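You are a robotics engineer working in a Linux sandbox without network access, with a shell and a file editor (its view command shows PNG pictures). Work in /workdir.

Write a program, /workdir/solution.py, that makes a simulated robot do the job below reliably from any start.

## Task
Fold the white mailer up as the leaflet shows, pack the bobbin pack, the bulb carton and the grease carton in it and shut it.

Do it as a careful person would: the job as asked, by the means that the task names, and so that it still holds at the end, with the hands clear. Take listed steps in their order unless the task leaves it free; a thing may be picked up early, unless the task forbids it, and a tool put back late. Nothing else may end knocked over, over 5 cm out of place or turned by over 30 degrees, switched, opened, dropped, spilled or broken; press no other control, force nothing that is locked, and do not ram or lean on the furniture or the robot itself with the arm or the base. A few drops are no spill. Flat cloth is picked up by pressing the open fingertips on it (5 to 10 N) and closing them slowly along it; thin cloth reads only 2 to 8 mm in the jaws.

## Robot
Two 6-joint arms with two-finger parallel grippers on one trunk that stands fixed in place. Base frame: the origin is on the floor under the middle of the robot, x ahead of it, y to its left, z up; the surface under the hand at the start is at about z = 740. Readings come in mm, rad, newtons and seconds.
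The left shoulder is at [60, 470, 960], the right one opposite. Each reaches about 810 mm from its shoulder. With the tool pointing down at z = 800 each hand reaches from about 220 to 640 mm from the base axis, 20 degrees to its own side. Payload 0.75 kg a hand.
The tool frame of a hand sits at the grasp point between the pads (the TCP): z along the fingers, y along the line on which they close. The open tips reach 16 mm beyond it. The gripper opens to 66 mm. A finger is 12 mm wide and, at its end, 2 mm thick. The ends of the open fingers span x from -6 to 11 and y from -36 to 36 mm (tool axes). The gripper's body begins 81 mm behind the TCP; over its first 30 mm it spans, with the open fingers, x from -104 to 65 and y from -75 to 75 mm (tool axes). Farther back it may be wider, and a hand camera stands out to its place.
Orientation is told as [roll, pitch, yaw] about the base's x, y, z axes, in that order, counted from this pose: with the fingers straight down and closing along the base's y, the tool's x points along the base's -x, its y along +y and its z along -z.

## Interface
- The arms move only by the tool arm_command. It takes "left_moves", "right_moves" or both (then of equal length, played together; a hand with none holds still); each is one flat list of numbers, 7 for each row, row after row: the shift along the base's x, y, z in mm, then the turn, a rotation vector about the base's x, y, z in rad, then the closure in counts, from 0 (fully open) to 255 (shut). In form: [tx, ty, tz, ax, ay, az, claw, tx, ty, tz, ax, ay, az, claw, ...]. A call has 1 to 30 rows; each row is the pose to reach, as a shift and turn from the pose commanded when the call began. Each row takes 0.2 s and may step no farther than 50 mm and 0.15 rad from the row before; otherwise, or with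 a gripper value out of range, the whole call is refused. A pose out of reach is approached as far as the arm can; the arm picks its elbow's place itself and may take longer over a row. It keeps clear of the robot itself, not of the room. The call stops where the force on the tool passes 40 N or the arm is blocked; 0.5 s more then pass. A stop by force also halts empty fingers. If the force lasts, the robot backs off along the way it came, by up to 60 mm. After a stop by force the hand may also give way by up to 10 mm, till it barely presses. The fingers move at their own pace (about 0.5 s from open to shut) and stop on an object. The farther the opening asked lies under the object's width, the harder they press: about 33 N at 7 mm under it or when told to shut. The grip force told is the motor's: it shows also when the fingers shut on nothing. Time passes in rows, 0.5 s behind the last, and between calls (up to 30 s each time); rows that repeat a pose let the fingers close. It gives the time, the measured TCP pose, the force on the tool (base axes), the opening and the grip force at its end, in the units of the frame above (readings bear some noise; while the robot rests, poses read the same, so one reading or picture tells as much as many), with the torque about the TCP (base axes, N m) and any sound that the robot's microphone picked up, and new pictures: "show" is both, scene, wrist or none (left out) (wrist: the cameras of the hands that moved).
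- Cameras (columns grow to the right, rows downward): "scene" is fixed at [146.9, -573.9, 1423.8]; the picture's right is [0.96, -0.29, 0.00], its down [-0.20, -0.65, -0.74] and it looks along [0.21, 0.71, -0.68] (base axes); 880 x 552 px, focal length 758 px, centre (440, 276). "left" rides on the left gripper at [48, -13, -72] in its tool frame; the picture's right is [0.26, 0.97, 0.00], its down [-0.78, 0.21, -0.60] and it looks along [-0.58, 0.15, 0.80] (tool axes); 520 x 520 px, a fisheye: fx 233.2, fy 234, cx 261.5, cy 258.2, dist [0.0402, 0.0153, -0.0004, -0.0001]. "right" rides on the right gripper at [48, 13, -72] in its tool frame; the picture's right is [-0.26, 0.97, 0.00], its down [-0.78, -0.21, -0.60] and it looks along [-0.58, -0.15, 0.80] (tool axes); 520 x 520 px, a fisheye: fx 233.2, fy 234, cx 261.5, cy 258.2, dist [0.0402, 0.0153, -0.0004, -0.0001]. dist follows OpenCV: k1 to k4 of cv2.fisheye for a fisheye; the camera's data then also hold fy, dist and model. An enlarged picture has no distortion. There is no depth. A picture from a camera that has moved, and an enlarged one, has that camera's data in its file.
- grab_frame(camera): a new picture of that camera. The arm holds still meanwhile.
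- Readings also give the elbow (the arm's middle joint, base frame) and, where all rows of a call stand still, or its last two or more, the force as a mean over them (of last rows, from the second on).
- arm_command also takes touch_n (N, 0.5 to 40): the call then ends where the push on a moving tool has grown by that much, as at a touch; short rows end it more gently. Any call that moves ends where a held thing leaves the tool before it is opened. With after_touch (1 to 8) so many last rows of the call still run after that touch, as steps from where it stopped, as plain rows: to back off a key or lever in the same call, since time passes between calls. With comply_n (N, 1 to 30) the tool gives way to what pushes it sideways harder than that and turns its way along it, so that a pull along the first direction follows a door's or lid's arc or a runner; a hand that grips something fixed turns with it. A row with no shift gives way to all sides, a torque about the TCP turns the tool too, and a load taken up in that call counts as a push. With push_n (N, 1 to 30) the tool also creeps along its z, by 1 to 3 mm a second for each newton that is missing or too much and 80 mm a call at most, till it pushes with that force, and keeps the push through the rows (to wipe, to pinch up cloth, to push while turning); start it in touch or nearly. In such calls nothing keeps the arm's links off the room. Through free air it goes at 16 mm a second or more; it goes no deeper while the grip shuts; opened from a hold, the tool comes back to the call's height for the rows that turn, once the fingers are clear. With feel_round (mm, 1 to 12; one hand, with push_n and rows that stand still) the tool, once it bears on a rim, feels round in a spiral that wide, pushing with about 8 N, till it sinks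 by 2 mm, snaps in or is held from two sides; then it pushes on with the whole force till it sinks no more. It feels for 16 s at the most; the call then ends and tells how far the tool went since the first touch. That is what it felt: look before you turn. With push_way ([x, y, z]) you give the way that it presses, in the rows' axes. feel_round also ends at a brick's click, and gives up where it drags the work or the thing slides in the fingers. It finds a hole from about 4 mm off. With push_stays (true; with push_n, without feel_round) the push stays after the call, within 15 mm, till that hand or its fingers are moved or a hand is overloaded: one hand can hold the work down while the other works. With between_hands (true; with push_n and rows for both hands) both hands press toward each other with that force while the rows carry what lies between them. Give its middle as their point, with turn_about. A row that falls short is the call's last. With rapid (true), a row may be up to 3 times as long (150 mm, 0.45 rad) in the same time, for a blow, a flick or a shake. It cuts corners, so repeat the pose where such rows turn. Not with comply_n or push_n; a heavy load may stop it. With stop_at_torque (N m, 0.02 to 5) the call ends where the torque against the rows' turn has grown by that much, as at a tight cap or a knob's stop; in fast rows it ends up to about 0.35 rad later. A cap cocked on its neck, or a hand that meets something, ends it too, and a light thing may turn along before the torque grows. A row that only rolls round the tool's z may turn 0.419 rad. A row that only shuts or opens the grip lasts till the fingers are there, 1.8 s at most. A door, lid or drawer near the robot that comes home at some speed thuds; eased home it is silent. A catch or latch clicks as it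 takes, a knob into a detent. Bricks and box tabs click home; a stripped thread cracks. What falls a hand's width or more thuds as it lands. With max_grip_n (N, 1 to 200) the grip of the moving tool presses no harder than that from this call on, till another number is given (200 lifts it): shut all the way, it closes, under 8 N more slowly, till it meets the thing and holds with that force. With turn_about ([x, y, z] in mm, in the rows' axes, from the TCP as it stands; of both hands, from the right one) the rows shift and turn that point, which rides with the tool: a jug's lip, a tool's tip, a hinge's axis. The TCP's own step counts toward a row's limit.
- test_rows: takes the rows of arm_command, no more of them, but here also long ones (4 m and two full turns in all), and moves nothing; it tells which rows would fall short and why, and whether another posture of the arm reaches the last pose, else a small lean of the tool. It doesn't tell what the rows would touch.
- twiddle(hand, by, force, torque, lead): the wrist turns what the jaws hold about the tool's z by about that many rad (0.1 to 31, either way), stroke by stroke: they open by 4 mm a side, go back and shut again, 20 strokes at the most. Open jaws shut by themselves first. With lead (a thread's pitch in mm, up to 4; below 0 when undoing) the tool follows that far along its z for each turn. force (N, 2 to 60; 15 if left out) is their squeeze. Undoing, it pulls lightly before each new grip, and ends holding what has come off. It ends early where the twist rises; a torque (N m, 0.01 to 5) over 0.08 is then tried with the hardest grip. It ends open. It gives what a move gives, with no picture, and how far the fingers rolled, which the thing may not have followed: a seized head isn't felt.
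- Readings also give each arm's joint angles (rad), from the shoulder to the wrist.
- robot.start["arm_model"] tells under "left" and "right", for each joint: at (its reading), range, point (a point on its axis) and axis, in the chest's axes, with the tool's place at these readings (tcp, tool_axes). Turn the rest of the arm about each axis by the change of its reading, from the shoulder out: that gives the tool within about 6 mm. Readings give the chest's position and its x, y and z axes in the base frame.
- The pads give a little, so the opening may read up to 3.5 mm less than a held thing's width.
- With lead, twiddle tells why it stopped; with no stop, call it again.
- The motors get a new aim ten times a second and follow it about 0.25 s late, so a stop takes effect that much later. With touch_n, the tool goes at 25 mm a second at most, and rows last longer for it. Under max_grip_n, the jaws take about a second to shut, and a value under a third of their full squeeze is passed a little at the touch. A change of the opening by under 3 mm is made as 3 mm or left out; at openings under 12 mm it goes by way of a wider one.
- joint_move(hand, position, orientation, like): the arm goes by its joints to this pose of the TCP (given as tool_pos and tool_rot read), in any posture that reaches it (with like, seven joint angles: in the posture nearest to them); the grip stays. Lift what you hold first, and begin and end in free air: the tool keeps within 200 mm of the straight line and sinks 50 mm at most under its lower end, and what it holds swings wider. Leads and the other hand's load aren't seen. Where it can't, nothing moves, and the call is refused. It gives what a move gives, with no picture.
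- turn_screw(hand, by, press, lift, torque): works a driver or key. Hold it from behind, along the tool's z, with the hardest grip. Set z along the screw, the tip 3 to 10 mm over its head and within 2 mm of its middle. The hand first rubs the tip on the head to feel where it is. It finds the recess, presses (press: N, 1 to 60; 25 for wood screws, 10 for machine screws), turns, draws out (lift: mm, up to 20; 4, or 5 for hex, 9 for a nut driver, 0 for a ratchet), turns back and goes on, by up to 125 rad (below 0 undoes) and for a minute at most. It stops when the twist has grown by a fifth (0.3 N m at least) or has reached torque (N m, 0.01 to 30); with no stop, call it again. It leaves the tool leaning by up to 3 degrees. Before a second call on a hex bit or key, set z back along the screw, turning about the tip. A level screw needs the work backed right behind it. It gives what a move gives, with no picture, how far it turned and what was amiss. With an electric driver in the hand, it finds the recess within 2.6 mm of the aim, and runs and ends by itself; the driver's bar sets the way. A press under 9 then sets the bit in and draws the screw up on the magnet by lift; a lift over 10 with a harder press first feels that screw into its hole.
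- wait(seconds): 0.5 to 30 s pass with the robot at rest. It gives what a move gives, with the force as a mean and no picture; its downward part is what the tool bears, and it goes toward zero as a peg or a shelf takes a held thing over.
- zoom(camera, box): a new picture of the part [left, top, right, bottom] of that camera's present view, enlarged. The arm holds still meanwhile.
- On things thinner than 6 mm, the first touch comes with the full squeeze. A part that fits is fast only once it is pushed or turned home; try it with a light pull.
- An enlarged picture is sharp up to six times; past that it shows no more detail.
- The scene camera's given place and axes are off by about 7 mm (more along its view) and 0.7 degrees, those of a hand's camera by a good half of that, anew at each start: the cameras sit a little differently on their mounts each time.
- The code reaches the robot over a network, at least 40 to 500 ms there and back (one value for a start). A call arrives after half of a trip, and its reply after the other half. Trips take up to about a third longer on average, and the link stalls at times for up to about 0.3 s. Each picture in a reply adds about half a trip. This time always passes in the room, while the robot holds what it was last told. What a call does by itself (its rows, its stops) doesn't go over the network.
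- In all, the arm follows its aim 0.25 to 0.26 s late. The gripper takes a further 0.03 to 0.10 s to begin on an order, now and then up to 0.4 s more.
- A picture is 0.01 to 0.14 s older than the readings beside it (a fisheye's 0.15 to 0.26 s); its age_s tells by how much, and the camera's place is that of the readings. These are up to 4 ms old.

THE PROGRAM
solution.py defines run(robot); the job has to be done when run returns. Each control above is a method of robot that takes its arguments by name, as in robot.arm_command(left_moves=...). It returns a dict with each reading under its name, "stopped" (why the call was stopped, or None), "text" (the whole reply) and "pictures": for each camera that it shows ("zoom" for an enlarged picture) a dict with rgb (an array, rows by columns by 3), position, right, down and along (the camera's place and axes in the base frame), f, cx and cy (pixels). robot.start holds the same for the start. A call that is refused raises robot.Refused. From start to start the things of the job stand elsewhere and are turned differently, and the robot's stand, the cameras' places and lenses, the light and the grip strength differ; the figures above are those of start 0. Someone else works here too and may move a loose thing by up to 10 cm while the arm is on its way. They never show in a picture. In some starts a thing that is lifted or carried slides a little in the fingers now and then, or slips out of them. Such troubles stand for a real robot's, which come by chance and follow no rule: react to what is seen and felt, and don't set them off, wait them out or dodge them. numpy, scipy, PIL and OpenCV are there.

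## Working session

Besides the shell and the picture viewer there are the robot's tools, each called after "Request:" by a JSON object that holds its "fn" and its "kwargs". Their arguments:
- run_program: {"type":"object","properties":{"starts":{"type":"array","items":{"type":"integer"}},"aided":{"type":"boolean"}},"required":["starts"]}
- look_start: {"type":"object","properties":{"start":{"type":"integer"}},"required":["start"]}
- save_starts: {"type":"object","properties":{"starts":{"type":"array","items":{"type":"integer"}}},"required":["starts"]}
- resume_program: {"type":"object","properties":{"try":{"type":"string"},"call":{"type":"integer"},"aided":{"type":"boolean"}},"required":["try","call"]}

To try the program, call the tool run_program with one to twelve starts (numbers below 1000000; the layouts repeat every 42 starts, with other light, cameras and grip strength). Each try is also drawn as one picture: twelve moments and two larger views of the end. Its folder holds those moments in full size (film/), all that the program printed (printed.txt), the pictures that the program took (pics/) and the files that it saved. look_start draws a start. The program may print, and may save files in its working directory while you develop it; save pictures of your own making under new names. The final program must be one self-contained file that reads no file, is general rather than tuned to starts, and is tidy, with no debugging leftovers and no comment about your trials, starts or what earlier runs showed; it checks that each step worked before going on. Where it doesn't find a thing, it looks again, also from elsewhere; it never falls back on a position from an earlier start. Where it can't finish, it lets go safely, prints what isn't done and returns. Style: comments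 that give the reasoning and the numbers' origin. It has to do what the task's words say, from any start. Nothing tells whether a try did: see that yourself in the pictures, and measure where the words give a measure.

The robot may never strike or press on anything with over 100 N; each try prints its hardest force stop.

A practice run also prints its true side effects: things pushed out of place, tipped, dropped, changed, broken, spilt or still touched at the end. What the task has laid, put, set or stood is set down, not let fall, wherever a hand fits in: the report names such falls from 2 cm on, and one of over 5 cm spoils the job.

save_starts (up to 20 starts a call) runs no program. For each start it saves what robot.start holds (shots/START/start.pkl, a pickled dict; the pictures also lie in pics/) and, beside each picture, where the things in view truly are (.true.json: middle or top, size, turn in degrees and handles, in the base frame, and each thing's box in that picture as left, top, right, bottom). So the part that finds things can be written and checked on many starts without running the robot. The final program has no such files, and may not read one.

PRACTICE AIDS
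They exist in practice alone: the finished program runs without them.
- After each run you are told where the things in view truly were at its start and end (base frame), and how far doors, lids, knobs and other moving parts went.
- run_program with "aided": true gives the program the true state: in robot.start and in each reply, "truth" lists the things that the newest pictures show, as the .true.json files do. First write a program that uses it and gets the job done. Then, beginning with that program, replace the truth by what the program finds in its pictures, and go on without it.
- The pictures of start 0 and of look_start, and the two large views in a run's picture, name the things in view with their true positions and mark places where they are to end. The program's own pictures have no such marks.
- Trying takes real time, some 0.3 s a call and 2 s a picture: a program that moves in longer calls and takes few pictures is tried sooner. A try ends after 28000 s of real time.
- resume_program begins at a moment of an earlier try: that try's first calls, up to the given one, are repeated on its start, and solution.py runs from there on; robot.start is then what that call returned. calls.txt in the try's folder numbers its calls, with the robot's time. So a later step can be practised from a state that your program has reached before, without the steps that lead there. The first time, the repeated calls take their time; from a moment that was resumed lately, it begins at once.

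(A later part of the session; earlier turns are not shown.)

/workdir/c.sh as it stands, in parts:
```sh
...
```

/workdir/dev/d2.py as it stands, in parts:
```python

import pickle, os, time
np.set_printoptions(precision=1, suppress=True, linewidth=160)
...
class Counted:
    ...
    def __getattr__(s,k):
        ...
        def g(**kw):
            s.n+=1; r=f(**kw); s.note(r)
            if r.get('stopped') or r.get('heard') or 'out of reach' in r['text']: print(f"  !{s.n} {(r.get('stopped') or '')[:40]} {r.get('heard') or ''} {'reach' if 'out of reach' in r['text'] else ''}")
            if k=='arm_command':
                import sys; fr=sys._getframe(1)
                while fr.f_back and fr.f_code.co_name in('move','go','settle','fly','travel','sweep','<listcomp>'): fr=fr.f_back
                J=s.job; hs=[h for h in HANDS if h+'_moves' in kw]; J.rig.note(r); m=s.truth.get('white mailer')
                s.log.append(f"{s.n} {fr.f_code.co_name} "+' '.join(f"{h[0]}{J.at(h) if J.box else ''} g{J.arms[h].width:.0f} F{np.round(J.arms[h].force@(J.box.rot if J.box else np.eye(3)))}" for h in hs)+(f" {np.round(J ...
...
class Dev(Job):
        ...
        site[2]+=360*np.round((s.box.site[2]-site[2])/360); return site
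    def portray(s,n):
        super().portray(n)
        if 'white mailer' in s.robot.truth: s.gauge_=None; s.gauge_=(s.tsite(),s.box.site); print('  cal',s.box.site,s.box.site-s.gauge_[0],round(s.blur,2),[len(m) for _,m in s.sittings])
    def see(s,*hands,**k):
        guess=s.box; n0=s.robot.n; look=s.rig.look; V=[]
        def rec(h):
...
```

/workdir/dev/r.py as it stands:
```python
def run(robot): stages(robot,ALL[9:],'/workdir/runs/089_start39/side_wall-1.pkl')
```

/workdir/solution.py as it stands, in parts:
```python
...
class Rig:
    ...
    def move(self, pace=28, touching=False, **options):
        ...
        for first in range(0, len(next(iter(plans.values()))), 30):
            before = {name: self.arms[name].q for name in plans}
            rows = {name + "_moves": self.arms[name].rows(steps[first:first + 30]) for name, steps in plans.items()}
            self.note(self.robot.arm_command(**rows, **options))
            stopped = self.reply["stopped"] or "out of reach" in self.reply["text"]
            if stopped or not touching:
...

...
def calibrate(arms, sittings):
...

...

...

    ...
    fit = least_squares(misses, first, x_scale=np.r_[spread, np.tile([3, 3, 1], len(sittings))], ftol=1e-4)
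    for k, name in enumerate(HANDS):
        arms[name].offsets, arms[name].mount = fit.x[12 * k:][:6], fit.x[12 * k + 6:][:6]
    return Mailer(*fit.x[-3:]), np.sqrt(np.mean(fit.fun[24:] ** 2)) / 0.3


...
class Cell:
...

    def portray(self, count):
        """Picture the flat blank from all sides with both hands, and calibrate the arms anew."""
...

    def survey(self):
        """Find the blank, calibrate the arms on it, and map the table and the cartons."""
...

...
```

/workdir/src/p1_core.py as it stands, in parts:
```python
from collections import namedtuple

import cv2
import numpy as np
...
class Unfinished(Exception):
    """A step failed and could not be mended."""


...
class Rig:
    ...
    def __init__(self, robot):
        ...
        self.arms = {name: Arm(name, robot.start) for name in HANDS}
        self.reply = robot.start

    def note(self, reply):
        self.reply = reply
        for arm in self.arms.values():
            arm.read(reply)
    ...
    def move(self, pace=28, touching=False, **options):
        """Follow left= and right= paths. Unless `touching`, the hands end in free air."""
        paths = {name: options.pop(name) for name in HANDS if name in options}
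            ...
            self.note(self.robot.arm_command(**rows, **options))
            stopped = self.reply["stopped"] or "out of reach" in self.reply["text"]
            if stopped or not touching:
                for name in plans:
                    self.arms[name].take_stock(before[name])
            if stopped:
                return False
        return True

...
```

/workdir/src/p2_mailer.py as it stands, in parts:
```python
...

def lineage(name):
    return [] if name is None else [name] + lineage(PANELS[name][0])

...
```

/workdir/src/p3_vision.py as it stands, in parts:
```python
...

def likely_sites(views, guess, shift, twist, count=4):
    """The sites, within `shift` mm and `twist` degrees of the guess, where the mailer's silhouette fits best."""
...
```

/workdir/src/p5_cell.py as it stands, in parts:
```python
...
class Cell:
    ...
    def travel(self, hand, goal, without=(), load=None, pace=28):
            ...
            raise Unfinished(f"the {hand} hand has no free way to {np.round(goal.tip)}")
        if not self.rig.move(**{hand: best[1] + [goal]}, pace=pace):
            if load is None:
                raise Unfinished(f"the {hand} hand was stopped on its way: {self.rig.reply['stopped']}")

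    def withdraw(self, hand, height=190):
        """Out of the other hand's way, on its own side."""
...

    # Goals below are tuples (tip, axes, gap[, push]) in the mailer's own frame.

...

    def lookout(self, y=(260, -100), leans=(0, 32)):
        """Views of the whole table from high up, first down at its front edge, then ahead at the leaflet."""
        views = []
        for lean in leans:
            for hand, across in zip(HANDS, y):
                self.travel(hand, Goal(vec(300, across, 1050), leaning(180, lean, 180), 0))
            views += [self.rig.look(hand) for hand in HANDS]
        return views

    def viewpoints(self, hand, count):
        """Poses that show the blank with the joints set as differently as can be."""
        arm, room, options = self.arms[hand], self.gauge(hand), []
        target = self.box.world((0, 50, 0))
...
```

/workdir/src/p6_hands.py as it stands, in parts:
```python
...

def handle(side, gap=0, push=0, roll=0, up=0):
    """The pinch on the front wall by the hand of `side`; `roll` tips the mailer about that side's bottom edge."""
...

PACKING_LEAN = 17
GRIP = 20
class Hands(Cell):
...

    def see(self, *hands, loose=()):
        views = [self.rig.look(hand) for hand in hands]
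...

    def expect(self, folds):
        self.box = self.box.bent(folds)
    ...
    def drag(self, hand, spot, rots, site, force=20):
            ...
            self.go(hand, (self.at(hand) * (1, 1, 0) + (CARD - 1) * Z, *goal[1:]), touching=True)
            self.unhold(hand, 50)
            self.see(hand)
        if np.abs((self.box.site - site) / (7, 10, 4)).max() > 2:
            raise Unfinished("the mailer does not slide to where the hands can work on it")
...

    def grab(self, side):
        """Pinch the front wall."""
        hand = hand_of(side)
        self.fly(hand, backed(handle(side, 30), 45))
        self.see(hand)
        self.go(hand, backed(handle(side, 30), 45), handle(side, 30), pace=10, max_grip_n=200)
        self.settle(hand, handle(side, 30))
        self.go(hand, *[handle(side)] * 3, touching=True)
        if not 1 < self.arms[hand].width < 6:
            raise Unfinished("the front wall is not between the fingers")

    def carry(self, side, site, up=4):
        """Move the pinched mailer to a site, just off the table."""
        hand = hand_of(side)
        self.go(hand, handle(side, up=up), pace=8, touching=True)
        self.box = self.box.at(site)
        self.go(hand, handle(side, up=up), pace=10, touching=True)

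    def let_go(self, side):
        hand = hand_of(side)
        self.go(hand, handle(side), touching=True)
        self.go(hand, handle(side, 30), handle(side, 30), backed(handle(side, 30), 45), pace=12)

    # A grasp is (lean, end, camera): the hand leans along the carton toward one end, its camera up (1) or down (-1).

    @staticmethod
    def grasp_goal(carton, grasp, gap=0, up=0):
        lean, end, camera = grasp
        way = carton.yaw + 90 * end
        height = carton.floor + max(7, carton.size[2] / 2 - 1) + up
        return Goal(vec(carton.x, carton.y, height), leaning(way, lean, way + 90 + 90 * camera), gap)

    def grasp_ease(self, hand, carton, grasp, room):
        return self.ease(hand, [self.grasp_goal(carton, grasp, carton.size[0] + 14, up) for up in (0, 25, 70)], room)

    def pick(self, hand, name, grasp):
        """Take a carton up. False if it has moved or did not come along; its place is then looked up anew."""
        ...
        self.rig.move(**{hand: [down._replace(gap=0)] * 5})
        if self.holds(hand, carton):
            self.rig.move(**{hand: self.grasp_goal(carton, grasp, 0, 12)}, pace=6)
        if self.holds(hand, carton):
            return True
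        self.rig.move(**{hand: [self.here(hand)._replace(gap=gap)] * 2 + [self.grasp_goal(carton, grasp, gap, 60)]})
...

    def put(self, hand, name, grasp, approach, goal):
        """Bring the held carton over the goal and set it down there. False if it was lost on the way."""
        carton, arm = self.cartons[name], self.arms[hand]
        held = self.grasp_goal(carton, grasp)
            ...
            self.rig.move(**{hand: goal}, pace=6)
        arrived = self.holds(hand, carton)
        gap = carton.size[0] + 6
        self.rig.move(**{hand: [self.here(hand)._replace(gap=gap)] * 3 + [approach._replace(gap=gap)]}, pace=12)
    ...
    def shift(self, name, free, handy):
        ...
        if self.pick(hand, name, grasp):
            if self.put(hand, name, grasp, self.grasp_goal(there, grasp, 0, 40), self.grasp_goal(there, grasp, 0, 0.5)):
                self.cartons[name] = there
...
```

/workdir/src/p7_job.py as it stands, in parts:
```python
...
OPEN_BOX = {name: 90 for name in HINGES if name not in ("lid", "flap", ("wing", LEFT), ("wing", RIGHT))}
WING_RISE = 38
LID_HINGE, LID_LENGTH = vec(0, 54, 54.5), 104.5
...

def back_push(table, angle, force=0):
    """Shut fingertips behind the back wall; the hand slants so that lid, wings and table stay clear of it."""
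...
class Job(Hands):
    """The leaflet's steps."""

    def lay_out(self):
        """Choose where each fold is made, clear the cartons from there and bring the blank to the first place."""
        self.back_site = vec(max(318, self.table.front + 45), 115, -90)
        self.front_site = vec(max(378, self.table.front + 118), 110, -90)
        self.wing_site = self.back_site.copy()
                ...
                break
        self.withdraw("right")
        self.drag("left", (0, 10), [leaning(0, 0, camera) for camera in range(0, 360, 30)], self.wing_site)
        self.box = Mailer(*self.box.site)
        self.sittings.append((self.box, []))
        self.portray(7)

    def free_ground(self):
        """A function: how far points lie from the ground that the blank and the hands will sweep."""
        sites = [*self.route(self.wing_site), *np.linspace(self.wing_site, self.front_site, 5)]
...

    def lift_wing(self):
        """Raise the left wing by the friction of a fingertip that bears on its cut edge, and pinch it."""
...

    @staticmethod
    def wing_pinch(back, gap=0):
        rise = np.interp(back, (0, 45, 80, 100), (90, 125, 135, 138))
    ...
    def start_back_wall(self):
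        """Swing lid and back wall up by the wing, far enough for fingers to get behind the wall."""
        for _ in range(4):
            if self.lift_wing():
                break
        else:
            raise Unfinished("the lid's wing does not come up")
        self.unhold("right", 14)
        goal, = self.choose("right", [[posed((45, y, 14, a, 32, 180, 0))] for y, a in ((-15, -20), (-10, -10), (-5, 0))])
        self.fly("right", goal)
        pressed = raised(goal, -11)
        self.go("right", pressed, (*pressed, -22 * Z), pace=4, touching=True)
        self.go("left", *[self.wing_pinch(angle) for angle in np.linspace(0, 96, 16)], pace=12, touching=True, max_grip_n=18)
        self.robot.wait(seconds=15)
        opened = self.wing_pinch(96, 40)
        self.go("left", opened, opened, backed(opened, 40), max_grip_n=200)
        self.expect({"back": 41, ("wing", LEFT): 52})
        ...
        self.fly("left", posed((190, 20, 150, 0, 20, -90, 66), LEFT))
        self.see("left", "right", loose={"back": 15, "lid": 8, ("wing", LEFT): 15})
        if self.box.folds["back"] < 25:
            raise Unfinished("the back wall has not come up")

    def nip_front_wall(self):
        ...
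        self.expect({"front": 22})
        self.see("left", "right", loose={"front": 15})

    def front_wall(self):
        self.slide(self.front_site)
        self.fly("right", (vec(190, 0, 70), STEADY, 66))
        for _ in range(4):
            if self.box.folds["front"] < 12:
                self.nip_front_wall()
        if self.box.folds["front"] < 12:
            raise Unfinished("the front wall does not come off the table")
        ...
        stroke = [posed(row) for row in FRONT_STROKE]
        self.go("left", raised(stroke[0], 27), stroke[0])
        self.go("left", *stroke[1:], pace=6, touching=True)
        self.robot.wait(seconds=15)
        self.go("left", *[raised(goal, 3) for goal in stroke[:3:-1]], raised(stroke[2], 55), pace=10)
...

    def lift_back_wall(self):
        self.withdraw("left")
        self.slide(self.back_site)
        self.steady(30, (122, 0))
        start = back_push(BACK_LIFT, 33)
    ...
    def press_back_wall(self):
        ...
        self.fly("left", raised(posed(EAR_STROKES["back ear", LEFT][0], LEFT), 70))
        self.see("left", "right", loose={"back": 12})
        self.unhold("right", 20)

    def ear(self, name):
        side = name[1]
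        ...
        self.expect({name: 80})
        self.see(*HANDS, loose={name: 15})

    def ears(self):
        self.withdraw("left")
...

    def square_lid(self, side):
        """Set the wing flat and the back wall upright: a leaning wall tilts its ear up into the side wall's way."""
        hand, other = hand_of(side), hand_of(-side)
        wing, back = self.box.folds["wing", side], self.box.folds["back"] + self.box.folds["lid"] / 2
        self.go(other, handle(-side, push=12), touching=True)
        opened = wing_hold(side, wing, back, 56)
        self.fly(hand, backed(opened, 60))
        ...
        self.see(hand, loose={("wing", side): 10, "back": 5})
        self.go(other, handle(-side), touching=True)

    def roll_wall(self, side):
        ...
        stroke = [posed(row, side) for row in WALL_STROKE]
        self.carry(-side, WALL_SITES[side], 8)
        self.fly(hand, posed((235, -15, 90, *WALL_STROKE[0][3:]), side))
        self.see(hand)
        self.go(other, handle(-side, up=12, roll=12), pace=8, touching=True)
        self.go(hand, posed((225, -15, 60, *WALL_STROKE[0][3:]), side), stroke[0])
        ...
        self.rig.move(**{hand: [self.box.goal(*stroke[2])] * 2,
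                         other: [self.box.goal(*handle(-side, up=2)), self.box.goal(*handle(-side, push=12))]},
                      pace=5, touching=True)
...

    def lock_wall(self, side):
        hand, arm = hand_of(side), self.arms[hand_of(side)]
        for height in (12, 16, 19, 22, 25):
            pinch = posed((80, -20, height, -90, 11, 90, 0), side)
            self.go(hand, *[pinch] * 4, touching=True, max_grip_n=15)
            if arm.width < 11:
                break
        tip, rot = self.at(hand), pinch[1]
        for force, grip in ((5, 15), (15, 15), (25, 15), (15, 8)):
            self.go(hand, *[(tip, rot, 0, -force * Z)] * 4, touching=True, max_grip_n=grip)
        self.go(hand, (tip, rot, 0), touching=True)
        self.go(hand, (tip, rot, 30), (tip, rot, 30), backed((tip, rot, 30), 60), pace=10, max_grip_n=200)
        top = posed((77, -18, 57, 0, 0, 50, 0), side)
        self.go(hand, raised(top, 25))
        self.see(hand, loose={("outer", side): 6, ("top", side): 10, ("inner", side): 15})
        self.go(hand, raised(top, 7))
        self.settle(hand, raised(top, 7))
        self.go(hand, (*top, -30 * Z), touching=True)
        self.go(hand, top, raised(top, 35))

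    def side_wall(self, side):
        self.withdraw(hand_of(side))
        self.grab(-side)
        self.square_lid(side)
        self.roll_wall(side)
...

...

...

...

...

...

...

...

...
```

```bash
cd /workdir && cp -r src tmp/src_bak2 && python3 - <<'E'
import re
def sub(fn,a,b,n=1):
    s=open(fn).read(); assert s.count(a)>=1,(fn,a); 
    if n==1: assert s.count(a)==1,(fn,a,s.count(a))
    open(fn,'w').write(s.replace(a,b))
p1,p3,p5,p6,p7=['src/'+n for n in('p1_core.py','p3_vision.py','p5_cell.py','p6_hands.py','p7_job.py')]
sub(p1,'''    """A step failed and could not be mended."""''','''    """A step has not worked."""''')
sub(p1,'''        self.reply = robot.start

    def note(self, reply):
        self.reply = reply
''','''        self.reply, self.clicks = robot.start, 0

    def note(self, reply):
        self.reply = reply
        self.clicks += str(reply.get("heard")).count("click")
''')
sub(p1,'''        """Follow left= and right= paths. Unless `touching`, the hands end in free air."""''','''        """Follow left= and right= paths. Unless `touching`, the hands end in free air. False if a grip is lost."""''')
sub(p1,'''            stopped = self.reply["stopped"] or "out of reach" in self.reply["text"]
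            if stopped or not touching:
                for name in plans:
                    self.arms[name].take_stock(before[name])
            if stopped:
                return False
''','''            stopped = self.reply["stopped"] or "out of reach" * ("out of reach" in self.reply["text"])
            if stopped or not touching:
                for name in plans:
                    self.arms[name].take_stock(before[name])
            if "held thing left" in stopped:
                return False
            if stopped:
                raise Unfinished(f"a move was cut short ({stopped[:70]})")
''')
sub(p3,'''def likely_sites(''','''def convincing(fit):
    """A right fit finds over half of its edge points, a wrong one a third at most."""
    return fit.hits.sum() > max(25, 0.45 * fit.tries.sum())


def follow(views, guess, loose=()):
    """Fit the mailer; a loose crease is also tried at all angles, since a fold may have failed altogether."""
    def score(mailer):
        found = np.concatenate([find_edges(view, view.camera(), seen_edges(view, view.camera(), mailer), 2)[0]
                                for view in views])
        return found.sum() - 0.55 * len(found)

    fit = fit_mailer(views, guess, loose)
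    for name in loose:
        best = max((fit.mailer.bent({name: angle}) for angle in range(-12, 112, 3)), key=score)
        if abs(best.folds[name] - fit.mailer.folds[name]) > 6:
            other = fit_mailer(views, best, loose)
            if score(other.mailer) > score(fit.mailer) + 4:
                fit = other
    return fit


def likely_sites(''')
sub(p5,'''        if not self.rig.move(**{hand: best[1] + [goal]}, pace=pace):
            if load is None:
                raise Unfinished(f"the {hand} hand was stopped on its way: {self.rig.reply['stopped']}")
''','''        self.rig.move(**{hand: best[1] + [goal]}, pace=pace)
''')
E
cat > tmp/t17.py <<'E'
from lib2 import *
S=load_sees('084','085','087','089','091')
r=np.random.default_rng(1); ok=0;n=0
for e in S[::2]:
    if e['tag'] in('lock_wall','finish_back_wall','roll_wall'): continue
    out=''
    for k in range(2):
        a=r.uniform(0,7); d=vec(np.cos(a),np.sin(a),0)*r.uniform(40,100)+(0,0,r.uniform(-22,22))
        G=e['T'].at(e['T'].site+d); f0=fit_mailer(e['V'],G); t0=time.time()
        f=locate(e['V'],G,108,30); good=np.abs(f.mailer.site-e['T'].site).max()<7; ok+=good;n+=1
        out+=f" | {f0.hits.sum():.0f}/{f0.tries.sum():.0f}{'C' if convincing(f0) else ''} -> {f.hits.sum():.0f}/{f.tries.sum():.0f} {'ok' if good else 'BAD'}{'' if convincing(f)==good else '!!'}"
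    if 'BAD' in out or 'C' in out: print(e['run'][:3],e['n'],e['tag'][:10],''.join(v.arm.name[0] for v in e['V']),out)
print(ok,n,time.time()-t0)
E
cd tmp && time python3 t17.py
```

```text
091 439 pack r  | 11/73 -> 19/24 BAD | 23/131 -> 92/97 ok
091 478 grab r  | 32/98 -> 59/80 ok | 22/96 -> 68/114 BAD!!
091 494 fold_wing r  | 27/144 -> 51/139 BAD | 5/106 -> 16/80 BAD
091 505 take_flap r  | 29/224 -> 139/232 BAD!! | 51/207 -> 144/162 ok
63 68 2.333285331726074
real	1m56.740s
user	1m21.226s
sys	0m3.086s
```

```bash
cd /workdir && cat > tmp/ed.py <<'E'
def sub(fn,a,b,n=1):
    s=open(fn).read(); assert s.count(a)>=1,(fn,a)
    if n==1: assert s.count(a)==1,(fn,a,s.count(a))
    open(fn,'w').write(s.replace(a,b))
def between(fn,a,b,new):
    s=open(fn).read(); assert s.count(a)==1,(fn,a,s.count(a)); i=s.index(a); k=s.index(b,i+1) if b else len(s)
    open(fn,'w').write(s[:i]+new+s[k:])
p1,p2,p3,p4,p5,p6,p7=['/workdir/src/'+n for n in('p1_core.py','p2_mailer.py','p3_vision.py','p4_room.py','p5_cell.py','p6_hands.py','p7_job.py')]
E
python3 - <<'E'
exec(open('/workdir/tmp/ed.py').read())
# ---- cell
between(p5,'    def withdraw(self','    # Goals below','''    def withdraw(self, hand):
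        """Out of the other hand's way, on its own side."""
        side, room = side_of(hand), self.gauge(hand)
        goals = [Goal(vec(x, 60 - side * out, TABLE + up), leaning(-90 * side, 12, 180), 66)
                 for x, out, up in ((330, 320, 190), (330, 360, 240), (290, 400, 280))]
        goal = max(goals, key=lambda goal: min(10, self.ease(hand, [goal], room)))
        if np.linalg.norm(self.here(hand).tip - goal.tip) > 15:
            self.travel(hand, goal)

''')
between(p5,'    def lookout(self','    def viewpoints','''    def lookout(self, y=(260, -100), leans=(0, 32)):
        """Views of the whole table from high up, first down at its front edge, then ahead at the leaflet."""
        views = []
        for lean in leans:
            goals = {hand: Goal(vec(300, across, 1050), leaning(180, lean, 180), 0) for hand, across in zip(HANDS, y)}
            for hand in sorted(HANDS, key=lambda hand: -self.ease(hand, [goals[hand]], self.gauge(hand))):
                if self.ease(hand, [goals[hand]], self.gauge(hand)) > -5:
                    self.travel(hand, goals[hand])
            views += [self.rig.look(hand) for hand in HANDS]
        return views

''')
# ---- hands
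between(p6,'def handle(side','PACKING_LEAN','''HANDLE = (32, -57, 39, -2, 35, 180, 30)        # the pinch on the front wall
''')
between(p6,'    def see(self','    def expect','''    pinch = None         # the side whose hand has the front wall, with its place and axes in the mailer's frame
    load = None          # the hand that has a carton, the carton's name and the grasp

    def see(self, *hands, loose=(), slack=25):
        """Bring the model up to date; `loose` tells by how many degrees creases may be off, `slack` the same of the site."""
        fit, before = follow([self.rig.look(hand) for hand in hands], self.box, loose), self.box
        if not convincing(fit):
            raise Unfinished("the mailer does not look as it should")
        self.box = fit.mailer
        if self.pinch:
            side, tip, rot = self.pinch
            self.pinch = side, self.box.local(before.world(tip)), self.box.rot.T @ before.rot @ rot
        if np.abs((self.box.site - before.site) * (1, 1, 2)).max() > slack:
            raise Unfinished("the mailer has moved")

    def review(self, loose):
        """Seek the mailer and the cartons afresh from high up."""
        for across in LOOKOUTS:
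            views = self.lookout(across, leans=(12,))
            fit = follow(views, locate(views, self.box, 132, 42, loose=loose).mailer, loose)
            if convincing(fit):
                self.box = fit.mailer
                return self.find_cartons(list(self.cartons), views)
        raise Unfinished("the mailer is not in sight")

    def get_clear(self):
        """Set down what is held, take the load off and draw both hands back along their fingers."""
        if self.load:
            hand, name, grasp = self.load
            with suppress(Unfinished):
                self.put(*(self.grasp_goal(self.cartons[name], grasp, 0, up) for up in (40, 0.5)))
        if self.pinch:
            with suppress(Unfinished):
                self.let_go()
        self.load = self.pinch = None
        for hand, arm in self.arms.items():
            here = Goal(*arm.pose(), arm.gap)
            gap = min(66, arm.width + 20) if arm.width > arm.gap + 1.2 else arm.gap
            if here.tip[2] < TABLE + 230:
                room = self.gauge(hand)
                ways = [here._replace(tip=here.tip + way, gap=gap) for way in (-60 * here.rot[:, 2], -30 * here.rot[:, 2], 40 * Z)]
                out = max(ways, key=lambda goal: min(0, self.ease(hand, [goal], room)))
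                with suppress(Unfinished):
                    self.rig.move(**{hand: [here] + [here._replace(gap=gap)] * 2 + [out]}, pace=10, max_grip_n=200)

    def insist(self, step, *args, loose=(), tries=4):
        """Do a step. Where it goes wrong, get clear, see how things stand (`loose` names the creases in doubt), and redo it."""
        for attempt in range(tries):
            try:
                if attempt:
                    self.get_clear()
                    self.review(dict.fromkeys(loose, 15))
                return step(*args)
            except Unfinished as trouble:
                if attempt == tries - 1:
                    raise
                print(f"Trying again: {trouble}.")

    def require(self, name, angle):
        if self.box.folds[name] < angle:
            raise Unfinished(f"the {title(name)} stands at {self.box.folds[name]:.0f} degrees only")

''')
sub(p6,'''            self.unhold(hand, 50)
            self.see(hand)
''','''            self.unhold(hand, 50)
            self.see(hand, slack=np.inf)
''')
between(p6,'    def grab(self','    # A grasp is','''    def grab(self, side):
        """Pinch the front wall."""
        hand, opened = hand_of(side), posed(HANDLE, side)
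        self.fly(hand, backed(opened, 45))
        self.see(hand)
        self.go(hand, backed(opened, 45), opened, pace=10, max_grip_n=200)
        self.settle(hand, opened)
        self.pinch = side, *opened[:2]
        self.bear(*[self.handle()] * 3)

    def handle(self, gap=0, push=0, roll=0, up=0):
        """A goal for the pinching hand; `roll` tips the mailer about the bottom edge on that hand's side."""
        side, tip, rot = self.pinch
        edge, tipped = vec(side * 83, 0, 0), about(Y, side * roll)
        return edge + tipped @ (tip - edge) + up * Z, tipped @ rot, gap, -push * Z

    def bear(self, *goals, pace=8):
        """Move the pinching hand, and make sure that it still has the wall."""
        hand = hand_of(self.pinch[0])
        self.go(hand, *goals, pace=pace, touching=True)
        if not 1 < self.arms[hand].width < 6:
            raise Unfinished("the front wall is not between the fingers")

    def carry(self, site, up=4):
        """Move the pinched mailer to a site, just off the table."""
        self.bear(self.handle(up=up))
        self.box = self.box.at(site)
        self.bear(self.handle(up=up), self.handle(), pace=10)

    def let_go(self):
        hand, shut, opened = hand_of(self.pinch[0]), self.handle(), self.handle(30)
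        self.pinch = None
        self.go(hand, shut, pace=8, touching=True)
        self.go(hand, opened, opened, backed(opened, 45), pace=12)

''')
sub(p6,'''        if self.holds(hand, carton):
            return True
''','''        if self.holds(hand, carton):
            self.load = hand, name, grasp
            return True
''')
sub(p6,'''    def put(self, hand, name, grasp, approach, goal):
        """Bring the held carton over the goal and set it down there. False if it was lost on the way."""
        carton, arm''','''    def put(self, approach, goal):
        """Bring the held carton over the goal and set it down there. False if it was lost on the way."""
        hand, name, grasp = self.load
        carton, arm''')
sub(p6,'''        arrived = self.holds(hand, carton)
''','''        arrived, self.load = self.holds(hand, carton), None
''')
sub(p6,"self.put(hand, name, grasp, self.grasp_goal(there","self.put(self.grasp_goal(there")
sub(p1,'from collections import namedtuple\n','from collections import namedtuple\nfrom contextlib import suppress\n')
sub(p2,'def lineage(name):','''def title(name):
    return f"{'left' if name[1] == LEFT else 'right'} {name[0]} panel" if isinstance(name, tuple) else f"{name} panel"


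def lineage(name):''')
E
```

```text
(no output)
```

```bash
cd /workdir && grep -h ' cal ' runs/0[6-9]*/printed.txt | tail -8; python3 - <<'E'
exec(open('/workdir/tmp/ed.py').read())
sub(p1,'''            before = {name: self.arms[name].q for name in plans}
            rows = {name + "_moves": self.arms[name].rows(steps[first:first + 30]) for name, steps in plans.items()}
            self.note(self.robot.arm_command(**rows, **options))
''','''            before = {name: dict(vars(self.arms[name])) for name in plans}
            rows = {name + "_moves": self.arms[name].rows(steps[first:first + 30]) for name, steps in plans.items()}
            try:
                self.note(self.robot.arm_command(**rows, **options))
            except self.robot.Refused as refusal:
                for name in plans:
                    vars(self.arms[name]).update(before[name])
                raise Unfinished(f"a move was refused ({refusal})") from refusal
''')
sub(p1,'take_stock(before[name])','take_stock(before[name]["q"])')
between(p5,'    def portray(self','    def survey(self','''    def portray(self, count=7):
        """Picture the flat blank from all sides with both hands, and calibrate the arms anew."""
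        good = []
        for hand in HANDS:
            self.withdraw(hand_of(-side_of(hand)))
            for goal in self.viewpoints(hand, count):
                self.travel(hand, goal)
                good.append(self.sit(self.rig.look(hand), 2))
            whites = [view.white for _, matches in self.sittings for view, *_ in matches if view.arm.name == hand]
            self.arms[hand].white = np.median(whites, axis=0) if whites else None
        box, self.blur, settings = calibrate(self.arms, self.sittings)
        if np.mean(good) < 0.6 or self.blur > 1:
            self.sittings.pop()
            raise Unfinished("the pictures of the flat mailer do not agree")
        self.adopt(box, settings)

    def adopt(self, box, settings):
        self.box = box
        for arm, own in zip(self.arms.values(), settings):
            arm.offsets, arm.mount = own[:6], own[6:]

''')
sub(p5,'''        self.sittings.append((self.box, []))
        for view in views:
            self.sit(view, 3)
        self.box, _ = calibrate(self.arms, self.sittings)
''','''        self.sittings = [(self.box, [])]
        for view in views:
            self.sit(view, 3)
        self.adopt(*calibrate(self.arms, self.sittings)[::2])
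''')
sub(p5,'self.portray(7)','self.portray()')
between(p3,'    for k, name in enumerate(HANDS):\n        arms[name].offsets',None,'''    return Mailer(*fit.x[-3:]), np.sqrt(np.mean(fit.fun[24:] ** 2)) / 0.3, fit.x[:24].reshape(2, 12)
''')
sub(p6,'''                    self.review(dict.fromkeys(loose, 15))
''','''                if attempt and self.sittings:
                    self.review(dict.fromkeys(loose, 15))
''')
# ---- job
sub(p7,'''        self.withdraw("right")
        self.drag("left", (0, 10), [leaning(0, 0, camera) for camera in range(0, 360, 30)], self.wing_site)
        self.box = Mailer(*self.box.site)
        self.sittings.append((self.box, []))
        self.portray(7)
''','''        self.centre_blank()
        self.box = Mailer(*self.box.site)
        self.sittings.append((self.box, []))
        self.portray()

    def centre_blank(self):
        self.withdraw("right")
        self.drag("left", (0, 10), [leaning(0, 0, camera) for camera in range(0, 360, 30)], self.wing_site)
''')
between(p7,'    def lift_wing(self','    @staticmethod\n    def wing_pinch','''    def nip_wing(self):
        """Raise the left wing by the friction of a fingertip that bears on its cut edge."""
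        arm = self.arms["left"]

        def height():
            return (self.at("left") + across(self.axes("left"), -X) * arm.width / 2)[2]

        outside = WING_SPAN + 6
        self.go("left", wing_finger(outside, 0, 14, 66, 66))
        self.settle("left", wing_finger(outside, 0, 9, 66, 66))
        heights = []
        for up in range(0, -19, -3):          # down till the table stops the finger
            self.go("left", wing_finger(outside, 0, up, 66, 66), pace=3, touching=True)
            heights.append(height())
            if len(heights) > 2 and heights[-3] - heights[-1] < 1.2:
                break
        for _ in range(2):
            self.go("left", *[wing_finger(outside, 0, up)] * 2, touching=True, max_grip_n=4.5)
        radius = WING_SPAN + 2
        self.go("left", wing_finger(radius, 0, up), pace=1.2, touching=True)
        while height() < heights[-1] + 4 and up < 16:
            up, radius = up + 1.5, max(radius - 0.8, WING_SPAN - 5)
            self.go("left", wing_finger(radius, 0, up), touching=True)
        angles = np.linspace(np.degrees(up / WING_SPAN) + 5, 50, 8)
        self.go("left", *[wing_finger(WING_SPAN - 5, angle) for angle in angles], pace=3, touching=True)
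        self.go("left", *[wing_finger(WING_SPAN - 5, 50, 0, 66, 66)] * 2, wing_finger(WING_SPAN + 8, 25, 0, 50, 50),
                wing_finger(WING_SPAN + 8, 5, 0, 40, 40), max_grip_n=200)
        self.expect({("wing", LEFT): 28})
        self.see(*HANDS, loose={("wing", LEFT): 20})

    def take_wing(self):
        """Pin the lid, get a finger under its left wing, stand the wing up and pinch it."""
        self.fly("left", wing_finger(WING_SPAN + 6, 0, 60, 66, 66))
        self.see("left")
        (spot, held, _), = self.choose("right", [[posed((50, 120, 12, a, 32, a + 180, 66))] for a in (0, -12, -25)], enough=8)
        self.hold("right", spot[:2], held, 22)
        self.see(*HANDS)
        for _ in range(3):
            if self.box.folds["wing", LEFT] < 12:
                self.nip_wing()
        self.require(("wing", LEFT), 12)
        self.go("left", wing_finger(WING_SPAN + 8, 5, 0, 40, 40))
        self.go("left", *[wing_finger(42, angle, -down, 40, 40) for angle, down in
                          ((25, 13), (35, 13), (45, 13), (60, 14), (75, 17), (90, 22))], pace=6, touching=True)
        self.go("left", *[self.wing_pinch(0, gap) for gap in (20, 0, 0)], pace=6, touching=True)
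        self.expect({("wing", LEFT): 90})

''')
sub(p7,'''def back_push(table''','''def wing_finger(radius, angle, up=0, spread=66, gap=0):
    """The outer of two fingers `spread` apart on a circle round the flat lid's left wing crease."""
    rot = leaning(180, 9, -90)
    return vec(-72.3 - radius * cos(angle), 165, radius * sin(angle) + up) - across(rot, -X) * spread / 2, rot, gap


def back_push(table''')
sub(p7,'WING_RISE = 38','WING_RISE, WING_SPAN = 38, 43.4')
sub(p7,'''        for _ in range(4):
            if self.lift_wing():
                break
        else:
            raise Unfinished("the lid's wing does not come up")
''','''        if self.box.folds["back"] > 28:
            return
        self.centre_blank()
        self.take_wing()
''')
sub(p7,'''        self.see("left", "right", loose={"back": 15, "lid": 8, ("wing", LEFT): 15})
        if self.box.folds["back"] < 25:
            raise Unfinished("the back wall has not come up")
''','''        self.see(*HANDS, loose={"back": 15, "lid": 8, ("wing", LEFT): 15})
        self.require("back", 28)
''')
sub(p7,'''        if self.box.folds["front"] < 12:
            raise Unfinished("the front wall does not come off the table")
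''','''        self.require("front", 12)
''')
sub(p7,'''        self.go("left", raised(stroke[0], 27), stroke[0])
        self.go("left", *stroke[1:], pace=6, touching=True)
''','''        first = np.searchsorted((40, 40, 62), self.box.folds["front"])        # the first pose outside the wall
        if first:
            self.fly("left", raised(stroke[first], 55))
        else:
            self.fly("left", raised(stroke[0], 27))
        self.go("left", stroke[first])
        self.go("left", *stroke[first + 1:], pace=6, touching=True)
''')
sub(p7,'''        self.see("left", "right", loose={"front": 15})
        self.unhold("right", 20)
''','''        self.see("left", "right", loose={"front": 15})
        self.unhold("right", 20)
        self.require("front", 72)
''')
sub(p7,'''    def lift_back_wall(self):
''','''    def lift_back_wall(self):
        if self.box.folds["back"] > 54:
            return
''')
sub(p7,'''        self.unhold("right", 14)

    def press_back_wall(self):
        self.slide(self.back_site)
        self.steady(30, (150, 0))
''','''        self.unhold("right", 14)
        self.require("back", 54)

    def press_back_wall(self):
        self.slide(self.back_site)
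        self.steady(30, (150, 0))
        start = back_push(BACK_LIFT, 55)
        self.fly("left", (start[0] + (-90, 18, 32), *start[1:3]))
''')
sub(p7,'''        self.see("left", "right", loose={"back": 12})
        self.unhold("right", 20)
''','''        self.see("left", "right", loose={"back": 12})
        self.unhold("right", 20)
        self.require("back", 76)
''')
between(p7,'    def ears(self)','    def square_lid','''        self.require(name, 62)

    def ears(self, side):
        if side == LEFT:
            self.withdraw("left")
            self.slide(EARS_SITE)
            self.steady(26)
        else:
            self.slide(EARS_SITE)
            self.hold("left", (-125, 0), leaning(175, 28, -5), 25)
        for name in (("back ear", side), ("front ear", side)):
            if self.box.folds[name] < 62:
                self.ear(name)
        self.unhold(hand_of(-side))

''')
sub(p7,'''        self.see(*HANDS, loose={name: 15})

        self.require''','''        self.see(*HANDS, loose={name: 15})
        self.require''')
sub(p7,'''        hand, other = hand_of(side), hand_of(-side)
        wing, back''','''        hand = hand_of(side)
        wing, back''')
sub(p7,'''        self.go(other, handle(-side, push=12), touching=True)
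''','''        self.bear(self.handle(push=12))
''')
sub(p7,'''        self.go(other, handle(-side), touching=True)
''','''        self.bear(self.handle())
''')
sub(p7,'self.carry(-side, WALL_SITES[side], 8)','self.carry(WALL_SITES[side], 8)')
sub(p7,'self.go(other, handle(-side, up=12, roll=12), pace=8, touching=True)','self.bear(self.handle(up=12, roll=12))')
sub(p7,'[self.box.goal(*handle(-side, up=2)), self.box.goal(*handle(-side, push=12))]','[self.box.goal(*self.handle(up=2)), self.box.goal(*self.handle(push=12))]')
between(p7,'    def lock_wall(self','    def packer','''    def lock_wall(self, side):
        hand, arm, clicks = hand_of(side), self.arms[hand_of(side)], self.rig.clicks
        for height in (12, 16, 19, 22, 25):
            pinch = posed((80, -20, height, -90, 11, 90, 0), side)
            self.go(hand, *[pinch] * 4, touching=True, max_grip_n=15)
            if arm.width < 11:
                break
        tip, rot = self.at(hand), pinch[1]
        for force, grip in ((5, 15), (15, 15), (25, 15), (15, 8)):
            self.go(hand, *[(tip, rot, 0, -force * Z)] * 4, touching=True, max_grip_n=grip)
        self.go(hand, (tip, rot, 0), touching=True)
        self.go(hand, (tip, rot, 30), (tip, rot, 30), backed((tip, rot, 30), 60), pace=10, max_grip_n=200)
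        top = posed((78, -18, 57, 0, 0, 50, 0), side)
        if self.rig.clicks < clicks + 2:
            self.go(hand, raised(top, 25), raised(top, 7))
            self.settle(hand, raised(top, 7))
            self.go(hand, (*top, -25 * Z), touching=True)
            self.go(hand, top, raised(top, 35))
        if self.rig.clicks == clicks:
            self.expect({("outer", side): 50, ("top", side): 37, ("inner", side): 68})
            raise Unfinished("the side wall's tabs have not clicked")
        self.locked.append(side)

    def side_wall(self, side):
        if side in self.locked:
            return
        self.withdraw(hand_of(side))
        self.grab(-side)
        self.square_lid(side)
        self.roll_wall(side)
        self.lock_wall(side)
        if side == LEFT:
            self.withdraw("left")
            self.carry(PACKING_SITES[0])
        self.let_go()

    def move_box(self, site):
        if np.abs((self.box.site - site) / (12, 15, 5)).max() > 1:
            side = LEFT if max(site[1], self.box.site[1]) > 100 else RIGHT
            self.withdraw(hand_of(-side))
            self.grab(side)
            self.carry(site, 3)
            self.let_go()

''')
between(p7,'    def pack(self','    def shut(self','''    def pack(self, name):
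        for _ in range(10):
            if (np.abs(self.box.local(self.cartons[name].world(Z / 2))[:2]) < (70, 46)).all():
                del self.cartons[name]
                return
            ease, hand, grasp = self.packer(self.cartons[name], self.box)
            if ease < -1:
                self.make_way(name)
                continue
            self.withdraw(hand_of(-side_of(hand)))
            self.travel(hand, slot_goal(self.box, self.cartons[name], 80)._replace(gap=66))
            self.see(hand)
            if self.pick(hand, name, grasp):
                self.put(*(slot_goal(self.box, self.cartons[name], up) for up in (70, 0)))
                self.find_cartons([name], [self.rig.look(hand)])
        raise Unfinished(f"the {name} is not packed")

    def take_flap(self, side):
        """Pinch the tuck flap as it stands, set it and the lid upright, and press the box down by it."""
        hand, folds = hand_of(side), self.box.folds
        self.fly(hand, backed(crest(side, 36, folds["lid"], folds["flap"]), 60))
        self.see(hand)
        folds = self.box.folds
        lid, flap = folds["lid"] + 1.4 * (folds["back"] - 90), folds["flap"]      # the back wall swings the flap farther
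        opened = crest(side, 36, lid, flap)
        self.go(hand, backed(opened, 45), opened, pace=10, max_grip_n=200)
        self.settle(hand, opened)
        self.go(hand, *[crest(side, 0, lid, flap)] * 4, crest(side, push=6), pace=8, touching=True)
        if not 1 < self.arms[hand].width < 6:
            raise Unfinished("the tuck flap is not between the fingers")

    def leave_flap(self, side, lid=0, flap=0):
        hand, opened = hand_of(side), crest(side, 34, lid, flap)
        self.go(hand, crest(side, 0, lid, flap), touching=True)
        self.go(hand, opened, opened, backed(opened, 100), pace=12)

    def fold_wing(self, side):
        self.move_box(LID_SITE)
        self.take_flap(-side)
        hand, start = hand_of(side), wing_push(side, -35)
        aside = vec(side, 0, 0.3)
        self.fly(hand, (start[0] + 50 * aside, *start[1:3]))
        self.go(hand, start)
        self.see(hand)
        self.sweep({hand: [wing_push(side, angle, 4) for angle in np.linspace(-20, 152, 18)]})
        self.robot.wait(seconds=15)
        end = wing_push(side, 75)
        self.go(hand, *[wing_push(side, angle) for angle in np.linspace(152, 75, 7)], (end[0] + 100 * aside, *end[1:3]), pace=10)
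        self.expect({("wing", side): 88})
        self.see(hand, loose={("wing", side): 12})
        self.leave_flap(-side)
        self.require(("wing", side), 80)

    def prefold(self):
        self.move_box(LID_SITE)
        self.take_flap(RIGHT)
        self.fly("left", (vec(-190, 90, 110), backstop(0)[1], 0))
        self.go("right", *[crest(RIGHT, 0, 0, angle, 5) for angle in np.linspace(0, 84, 9)], pace=6, touching=True)
        self.robot.wait(seconds=8)
        self.sweep({"right": [crest(RIGHT, 0, 56 * t, 84 - 30 * t, 3) for t in np.linspace(0, 1, 9)]})
        self.robot.wait(seconds=12)
        self.go("right", *[crest(RIGHT, 0, 56 - 24 * t, 54 - 6 * t) for t in np.linspace(0, 1, 5)], pace=6, touching=True)
        self.leave_flap(RIGHT, 32, 48)
        self.expect({"lid": 31, "flap": 44})
        self.see(*HANDS, loose={"lid": 10, "flap": 12})
        self.require("lid", 20)
        self.require("flap", 32)

''')
between(p7,'    def shut(self','        lid, flap = self.box.folds["lid"]','''    def tuck(self):
''')
between(p7,'        self.go("left", backstop(behind + 5)',None,'''        self.rig.move(left=self.box.goal(*backstop(behind)), right=self.box.goal(*lid_press(73, 36, 25)), pace=4, touching=True)
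        self.go("left", backstop(behind + 5), (vec(-68, 75, 54), *backstop(0)[1:3]))
        self.go("right", lid_press(74, 46, 5), lid_press(75), pace=4, touching=True)

    def shut(self):
        if self.box.folds["lid"] < 68:
            self.tuck()
        else:
            self.fly("right", raised(lid_press(self.box.folds["lid"]), 30))
            self.see("right")
        for angle, force in ((80, 2), (85, 2), (90, 2), (91, 5), (91, 10), (91, 15)):
            self.go("right", lid_press(angle, force=force), pace=4, touching=True)
        self.robot.wait(seconds=5)
        self.go("right", lid_press(90), raised(lid_press(90), 50), pace=6)
        self.expect({"lid": 90, "flap": 90})
        self.see(*HANDS, loose={"lid": 8})
        self.require("lid", 86)

    def steps(self):
        """What is to be done, in order: its name, the method with its arguments, and the creases that it bends."""
        yield "finding the things", (self.survey,), []
        yield "laying the blank out", (self.lay_out,), []
        yield "starting the back wall", (self.start_back_wall,), [("wing", LEFT), "back"]
        yield "the front wall", (self.front_wall,), ["front"]
        yield "lifting the back wall", (self.lift_back_wall,), ["back"]
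        yield "the back wall", (self.press_back_wall,), ["back"]
        for side in (LEFT, RIGHT):
            yield f"the {hand_of(side)} ears", (self.ears, side), [("back ear", side), ("front ear", side)]
        for side in (RIGHT, LEFT):
            yield f"the {hand_of(side)} side wall", (self.side_wall, side), [(part, side) for part in ("outer", "top", "inner")]
        for name in SLOTS:
            yield f"packing the {name}", (self.pack, name), []
        for side in (RIGHT, LEFT):
            yield f"the lid's {hand_of(side)} wing", (self.fold_wing, side), [("wing", side)]
        yield "creasing the tuck flap", (self.prefold,), ["lid", "flap"]
        yield "shutting the lid", (self.shut,), ["lid", "flap"]
''')
sub(p7,'''    """The leaflet's steps."""
''','''    """The leaflet's steps."""

    def __init__(self, robot):
        super().__init__(robot)
        self.locked = []
''')
open('/workdir/src/p8_run.py','w').write('''

def run(robot):
    job = Job(robot)
    steps = list(job.steps())
    try:
        while steps:
            _, step, creases = steps[0]
            job.insist(*step, loose=creases)
            steps.pop(0)
        print("The mailer is folded, packed and shut.")
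    except Unfinished as trouble:
        print(f"Stopped: {trouble}. Not done: {', '.join(name for name, *_ in steps)}.")
        job.get_clear()
    for hand in HANDS:
        with suppress(Unfinished):
            job.withdraw(hand)
''')
# ---- dev
d='/workdir/dev/d2.py'
between(d,'    def portray(s,n):','    def see(s','''    def portray(s,*a):
        super().portray(*a)
        if 'white mailer' in s.robot.truth: s.gauge_=None; s.gauge_=(s.tsite(),s.box.site); print('  cal',s.box.site,s.box.site-s.gauge_[0],round(s.blur,2),[len(m) for _,m in s.sittings])
    def find_cartons(s,names,views=()):
        super().find_cartons(names,views)
        for n in names:
            t=[v for k,v in s.robot.truth.items() if n in k]; c=s.cartons[n]
            if t: s.robot.log.append(f"{s.robot.n} FIND {n} {vec(c.x,c.y,c.yaw)} err {vec(c.x,c.y)-t[0]['centre'][:2]} local {s.box.local(vec(*t[0]['centre']))}")
    def review(s,loose): return s.watched(super().review,(loose,),{},'review')
    def see(s,*hands,**k): return s.watched(super().see,hands,k,sys._getframe(1).f_code.co_name)
''')
between(d,'    def see(s,*hands,**k):\n        guess',None,'''    def watched(s,f,a,k,tag):
        guess=s.box; n0=s.robot.n; look=s.rig.look; V=[]
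        def rec(h):
            v=look(h); V.append((h,v.picture,{n:(a.q.copy(),a.width) for n,a in s.arms.items()})); return v
        s.rig.look=rec
        try: return f(*a,**k)
        finally:
            del s.rig.look
            if 'white mailer' in s.robot.truth:
                T=s.tfolds(); ts=s.tsite()
                s.dump.append(dict(tag=tag,n=n0,V=V,cal={h:(a.offsets,a.mount,a.white) for h,a in s.arms.items()},guess=(guess.site,guess.folds),k=k,true=(ts,T)))
                s.robot.log.append(f"{n0} SEE {tag} err {s.box.site-ts} "+' '.join(f'{sh(n)}{s.box.folds[n]:.0f}/{v:.0f}' for n,v in T.items() if abs(s.box.folds[n]-v)>4))
                if s.TRUTH: s.box=Mailer(*ts,{**guess.folds,**T})
def stages(robot,first=0,last=99,resume=None,truth=False,extra=None):
    J=Dev.__new__(Dev)
    if resume:
        d=pickle.load(open(resume,'rb')); robot=Counted(robot,d.pop('n')); robot.truth={**d.pop('truth'),**robot.truth}; J.rig=Rig.__new__(Rig); J.rig.robot=J.robot=robot; J.rig.reply=robot.start; J.rig.clicks=0; J.arms=J.rig.arms={}; J.locked=[]
        for n,v in d.pop('arms').items(): J.arms[n]=Arm.__new__(Arm); J.arms[n].white={'left':vec(230,236,230),'right':vec(240,234,221)}[n]; J.arms[n].__dict__.update(v)
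        b=d.pop('box'); J.box=Mailer(*b[0],b[1]); J.table=Table.__new__(Table); J.table.__dict__.update(d.pop('table')); J.cartons={n:Carton(*c) for n,c in d.pop('cartons').items()}; st=d.pop('start'); J.sittings=[(J.box,[])]; J.__dict__.update(d)
    else: robot=Counted(robot,0); J.__init__(robot); st=robot.start
    robot.job=J; J.dump=[]; J.TRUTH=truth; st={k:v for k,v in st.items()}; out=[]
    global print
    import builtins
    def print(*a):
        robot.log.append(f"{robot.n} PRINT "+' '.join(map(str,a))); builtins.print(robot.n,*a)
    try:
        if extra: extra(J)
        for k,(name,step,creases) in list(enumerate(J.steps()))[first:last]:
            robot.log.append(f'{robot.n} == {k} {name}')
            J.insist(*step,loose=creases)
            d={k:v for k,v in J.__dict__.items() if k not in('rig','robot','arms','box','table','cartons','sittings','dump','TRUTH','fit')}
            pickle.dump(dict(d,n=robot.n,truth=robot.truth,start=st,arms={n:dict(a.__dict__) for n,a in J.arms.items()},box=(J.box.site,J.box.folds),table=J.table.__dict__,cartons={n:tuple(c) for n,c in J.cartons.items()}),open(f'{k+1}.pkl','wb'))
            out.append(f'{k+1}:{robot.n}')
        if last>16:
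            for hand in HANDS: J.withdraw(hand)
    except Unfinished as e: print('UNFINISHED',e)
    finally:
        print(' '.join(out),J.tf())
        pickle.dump((st,J.dump),open('sees.pkl','wb')); open('log.txt','w').write('\\n'.join(robot.log))
''')
sub(d,'import pickle, os, time','import pickle, os, time, sys')
sub(d,'''if r.get('stopped') or r.get('heard') or 'out of reach' in r['text']: print(f"  !{s.n} {(r.get('stopped') or '')[:40]} {r.get('heard') or ''} {'reach' if 'out of reach' in r['text'] else ''}")''','''if r.get('stopped') or r.get('heard') or 'out of reach' in r['text']: s.log.append(f"{s.n} ! {(r.get('stopped') or '')[:90]} {r.get('heard') or ''} {'reach' if 'out of reach' in r['text'] else ''}")''')
sub(d,"('move','go','settle','fly','travel','sweep','<listcomp>')","('move','go','settle','fly','travel','sweep','bear','<listcomp>')")
sub(d,"import sys; fr=","fr=")
open('/workdir/dev/r.py','w').write("def run(robot): stages(robot)\n")
E
./c.sh dev/d2.py dev/r.py; python3 -m pyflakes solution.py 2>/dev/null | head; grep -n "handle(" src/p7_job.py | head -20; python3 -c "
exec(open('/workdir/solution.py').read())"
```

```text
  cal [321.8 117.6 -89.6] [1.8 2.6 0.4] 0.48 [17]
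  cal [322.2 117.9 -89.5] [2.2 2.9 0.5] 0.49 [17, 14]
06:35:37
351:        self.bear(self.handle(push=12))
363:        self.bear(self.handle())
371:        self.bear(self.handle(up=12, roll=12))
375:                         other: [self.box.goal(*self.handle(up=2)), self.box.goal(*self.handle(push=12))]},
```

```bash
cd /workdir && python3 - <<'E'
exec(open('/workdir/tmp/ed.py').read())
sub('/workdir/dev/d2.py',"J.rig.note(r); m=","[a.read(r) for a in J.arms.values()]; m=")
E
./c.sh dev/d2.py dev/r.py
```

```text
06:35:53
```

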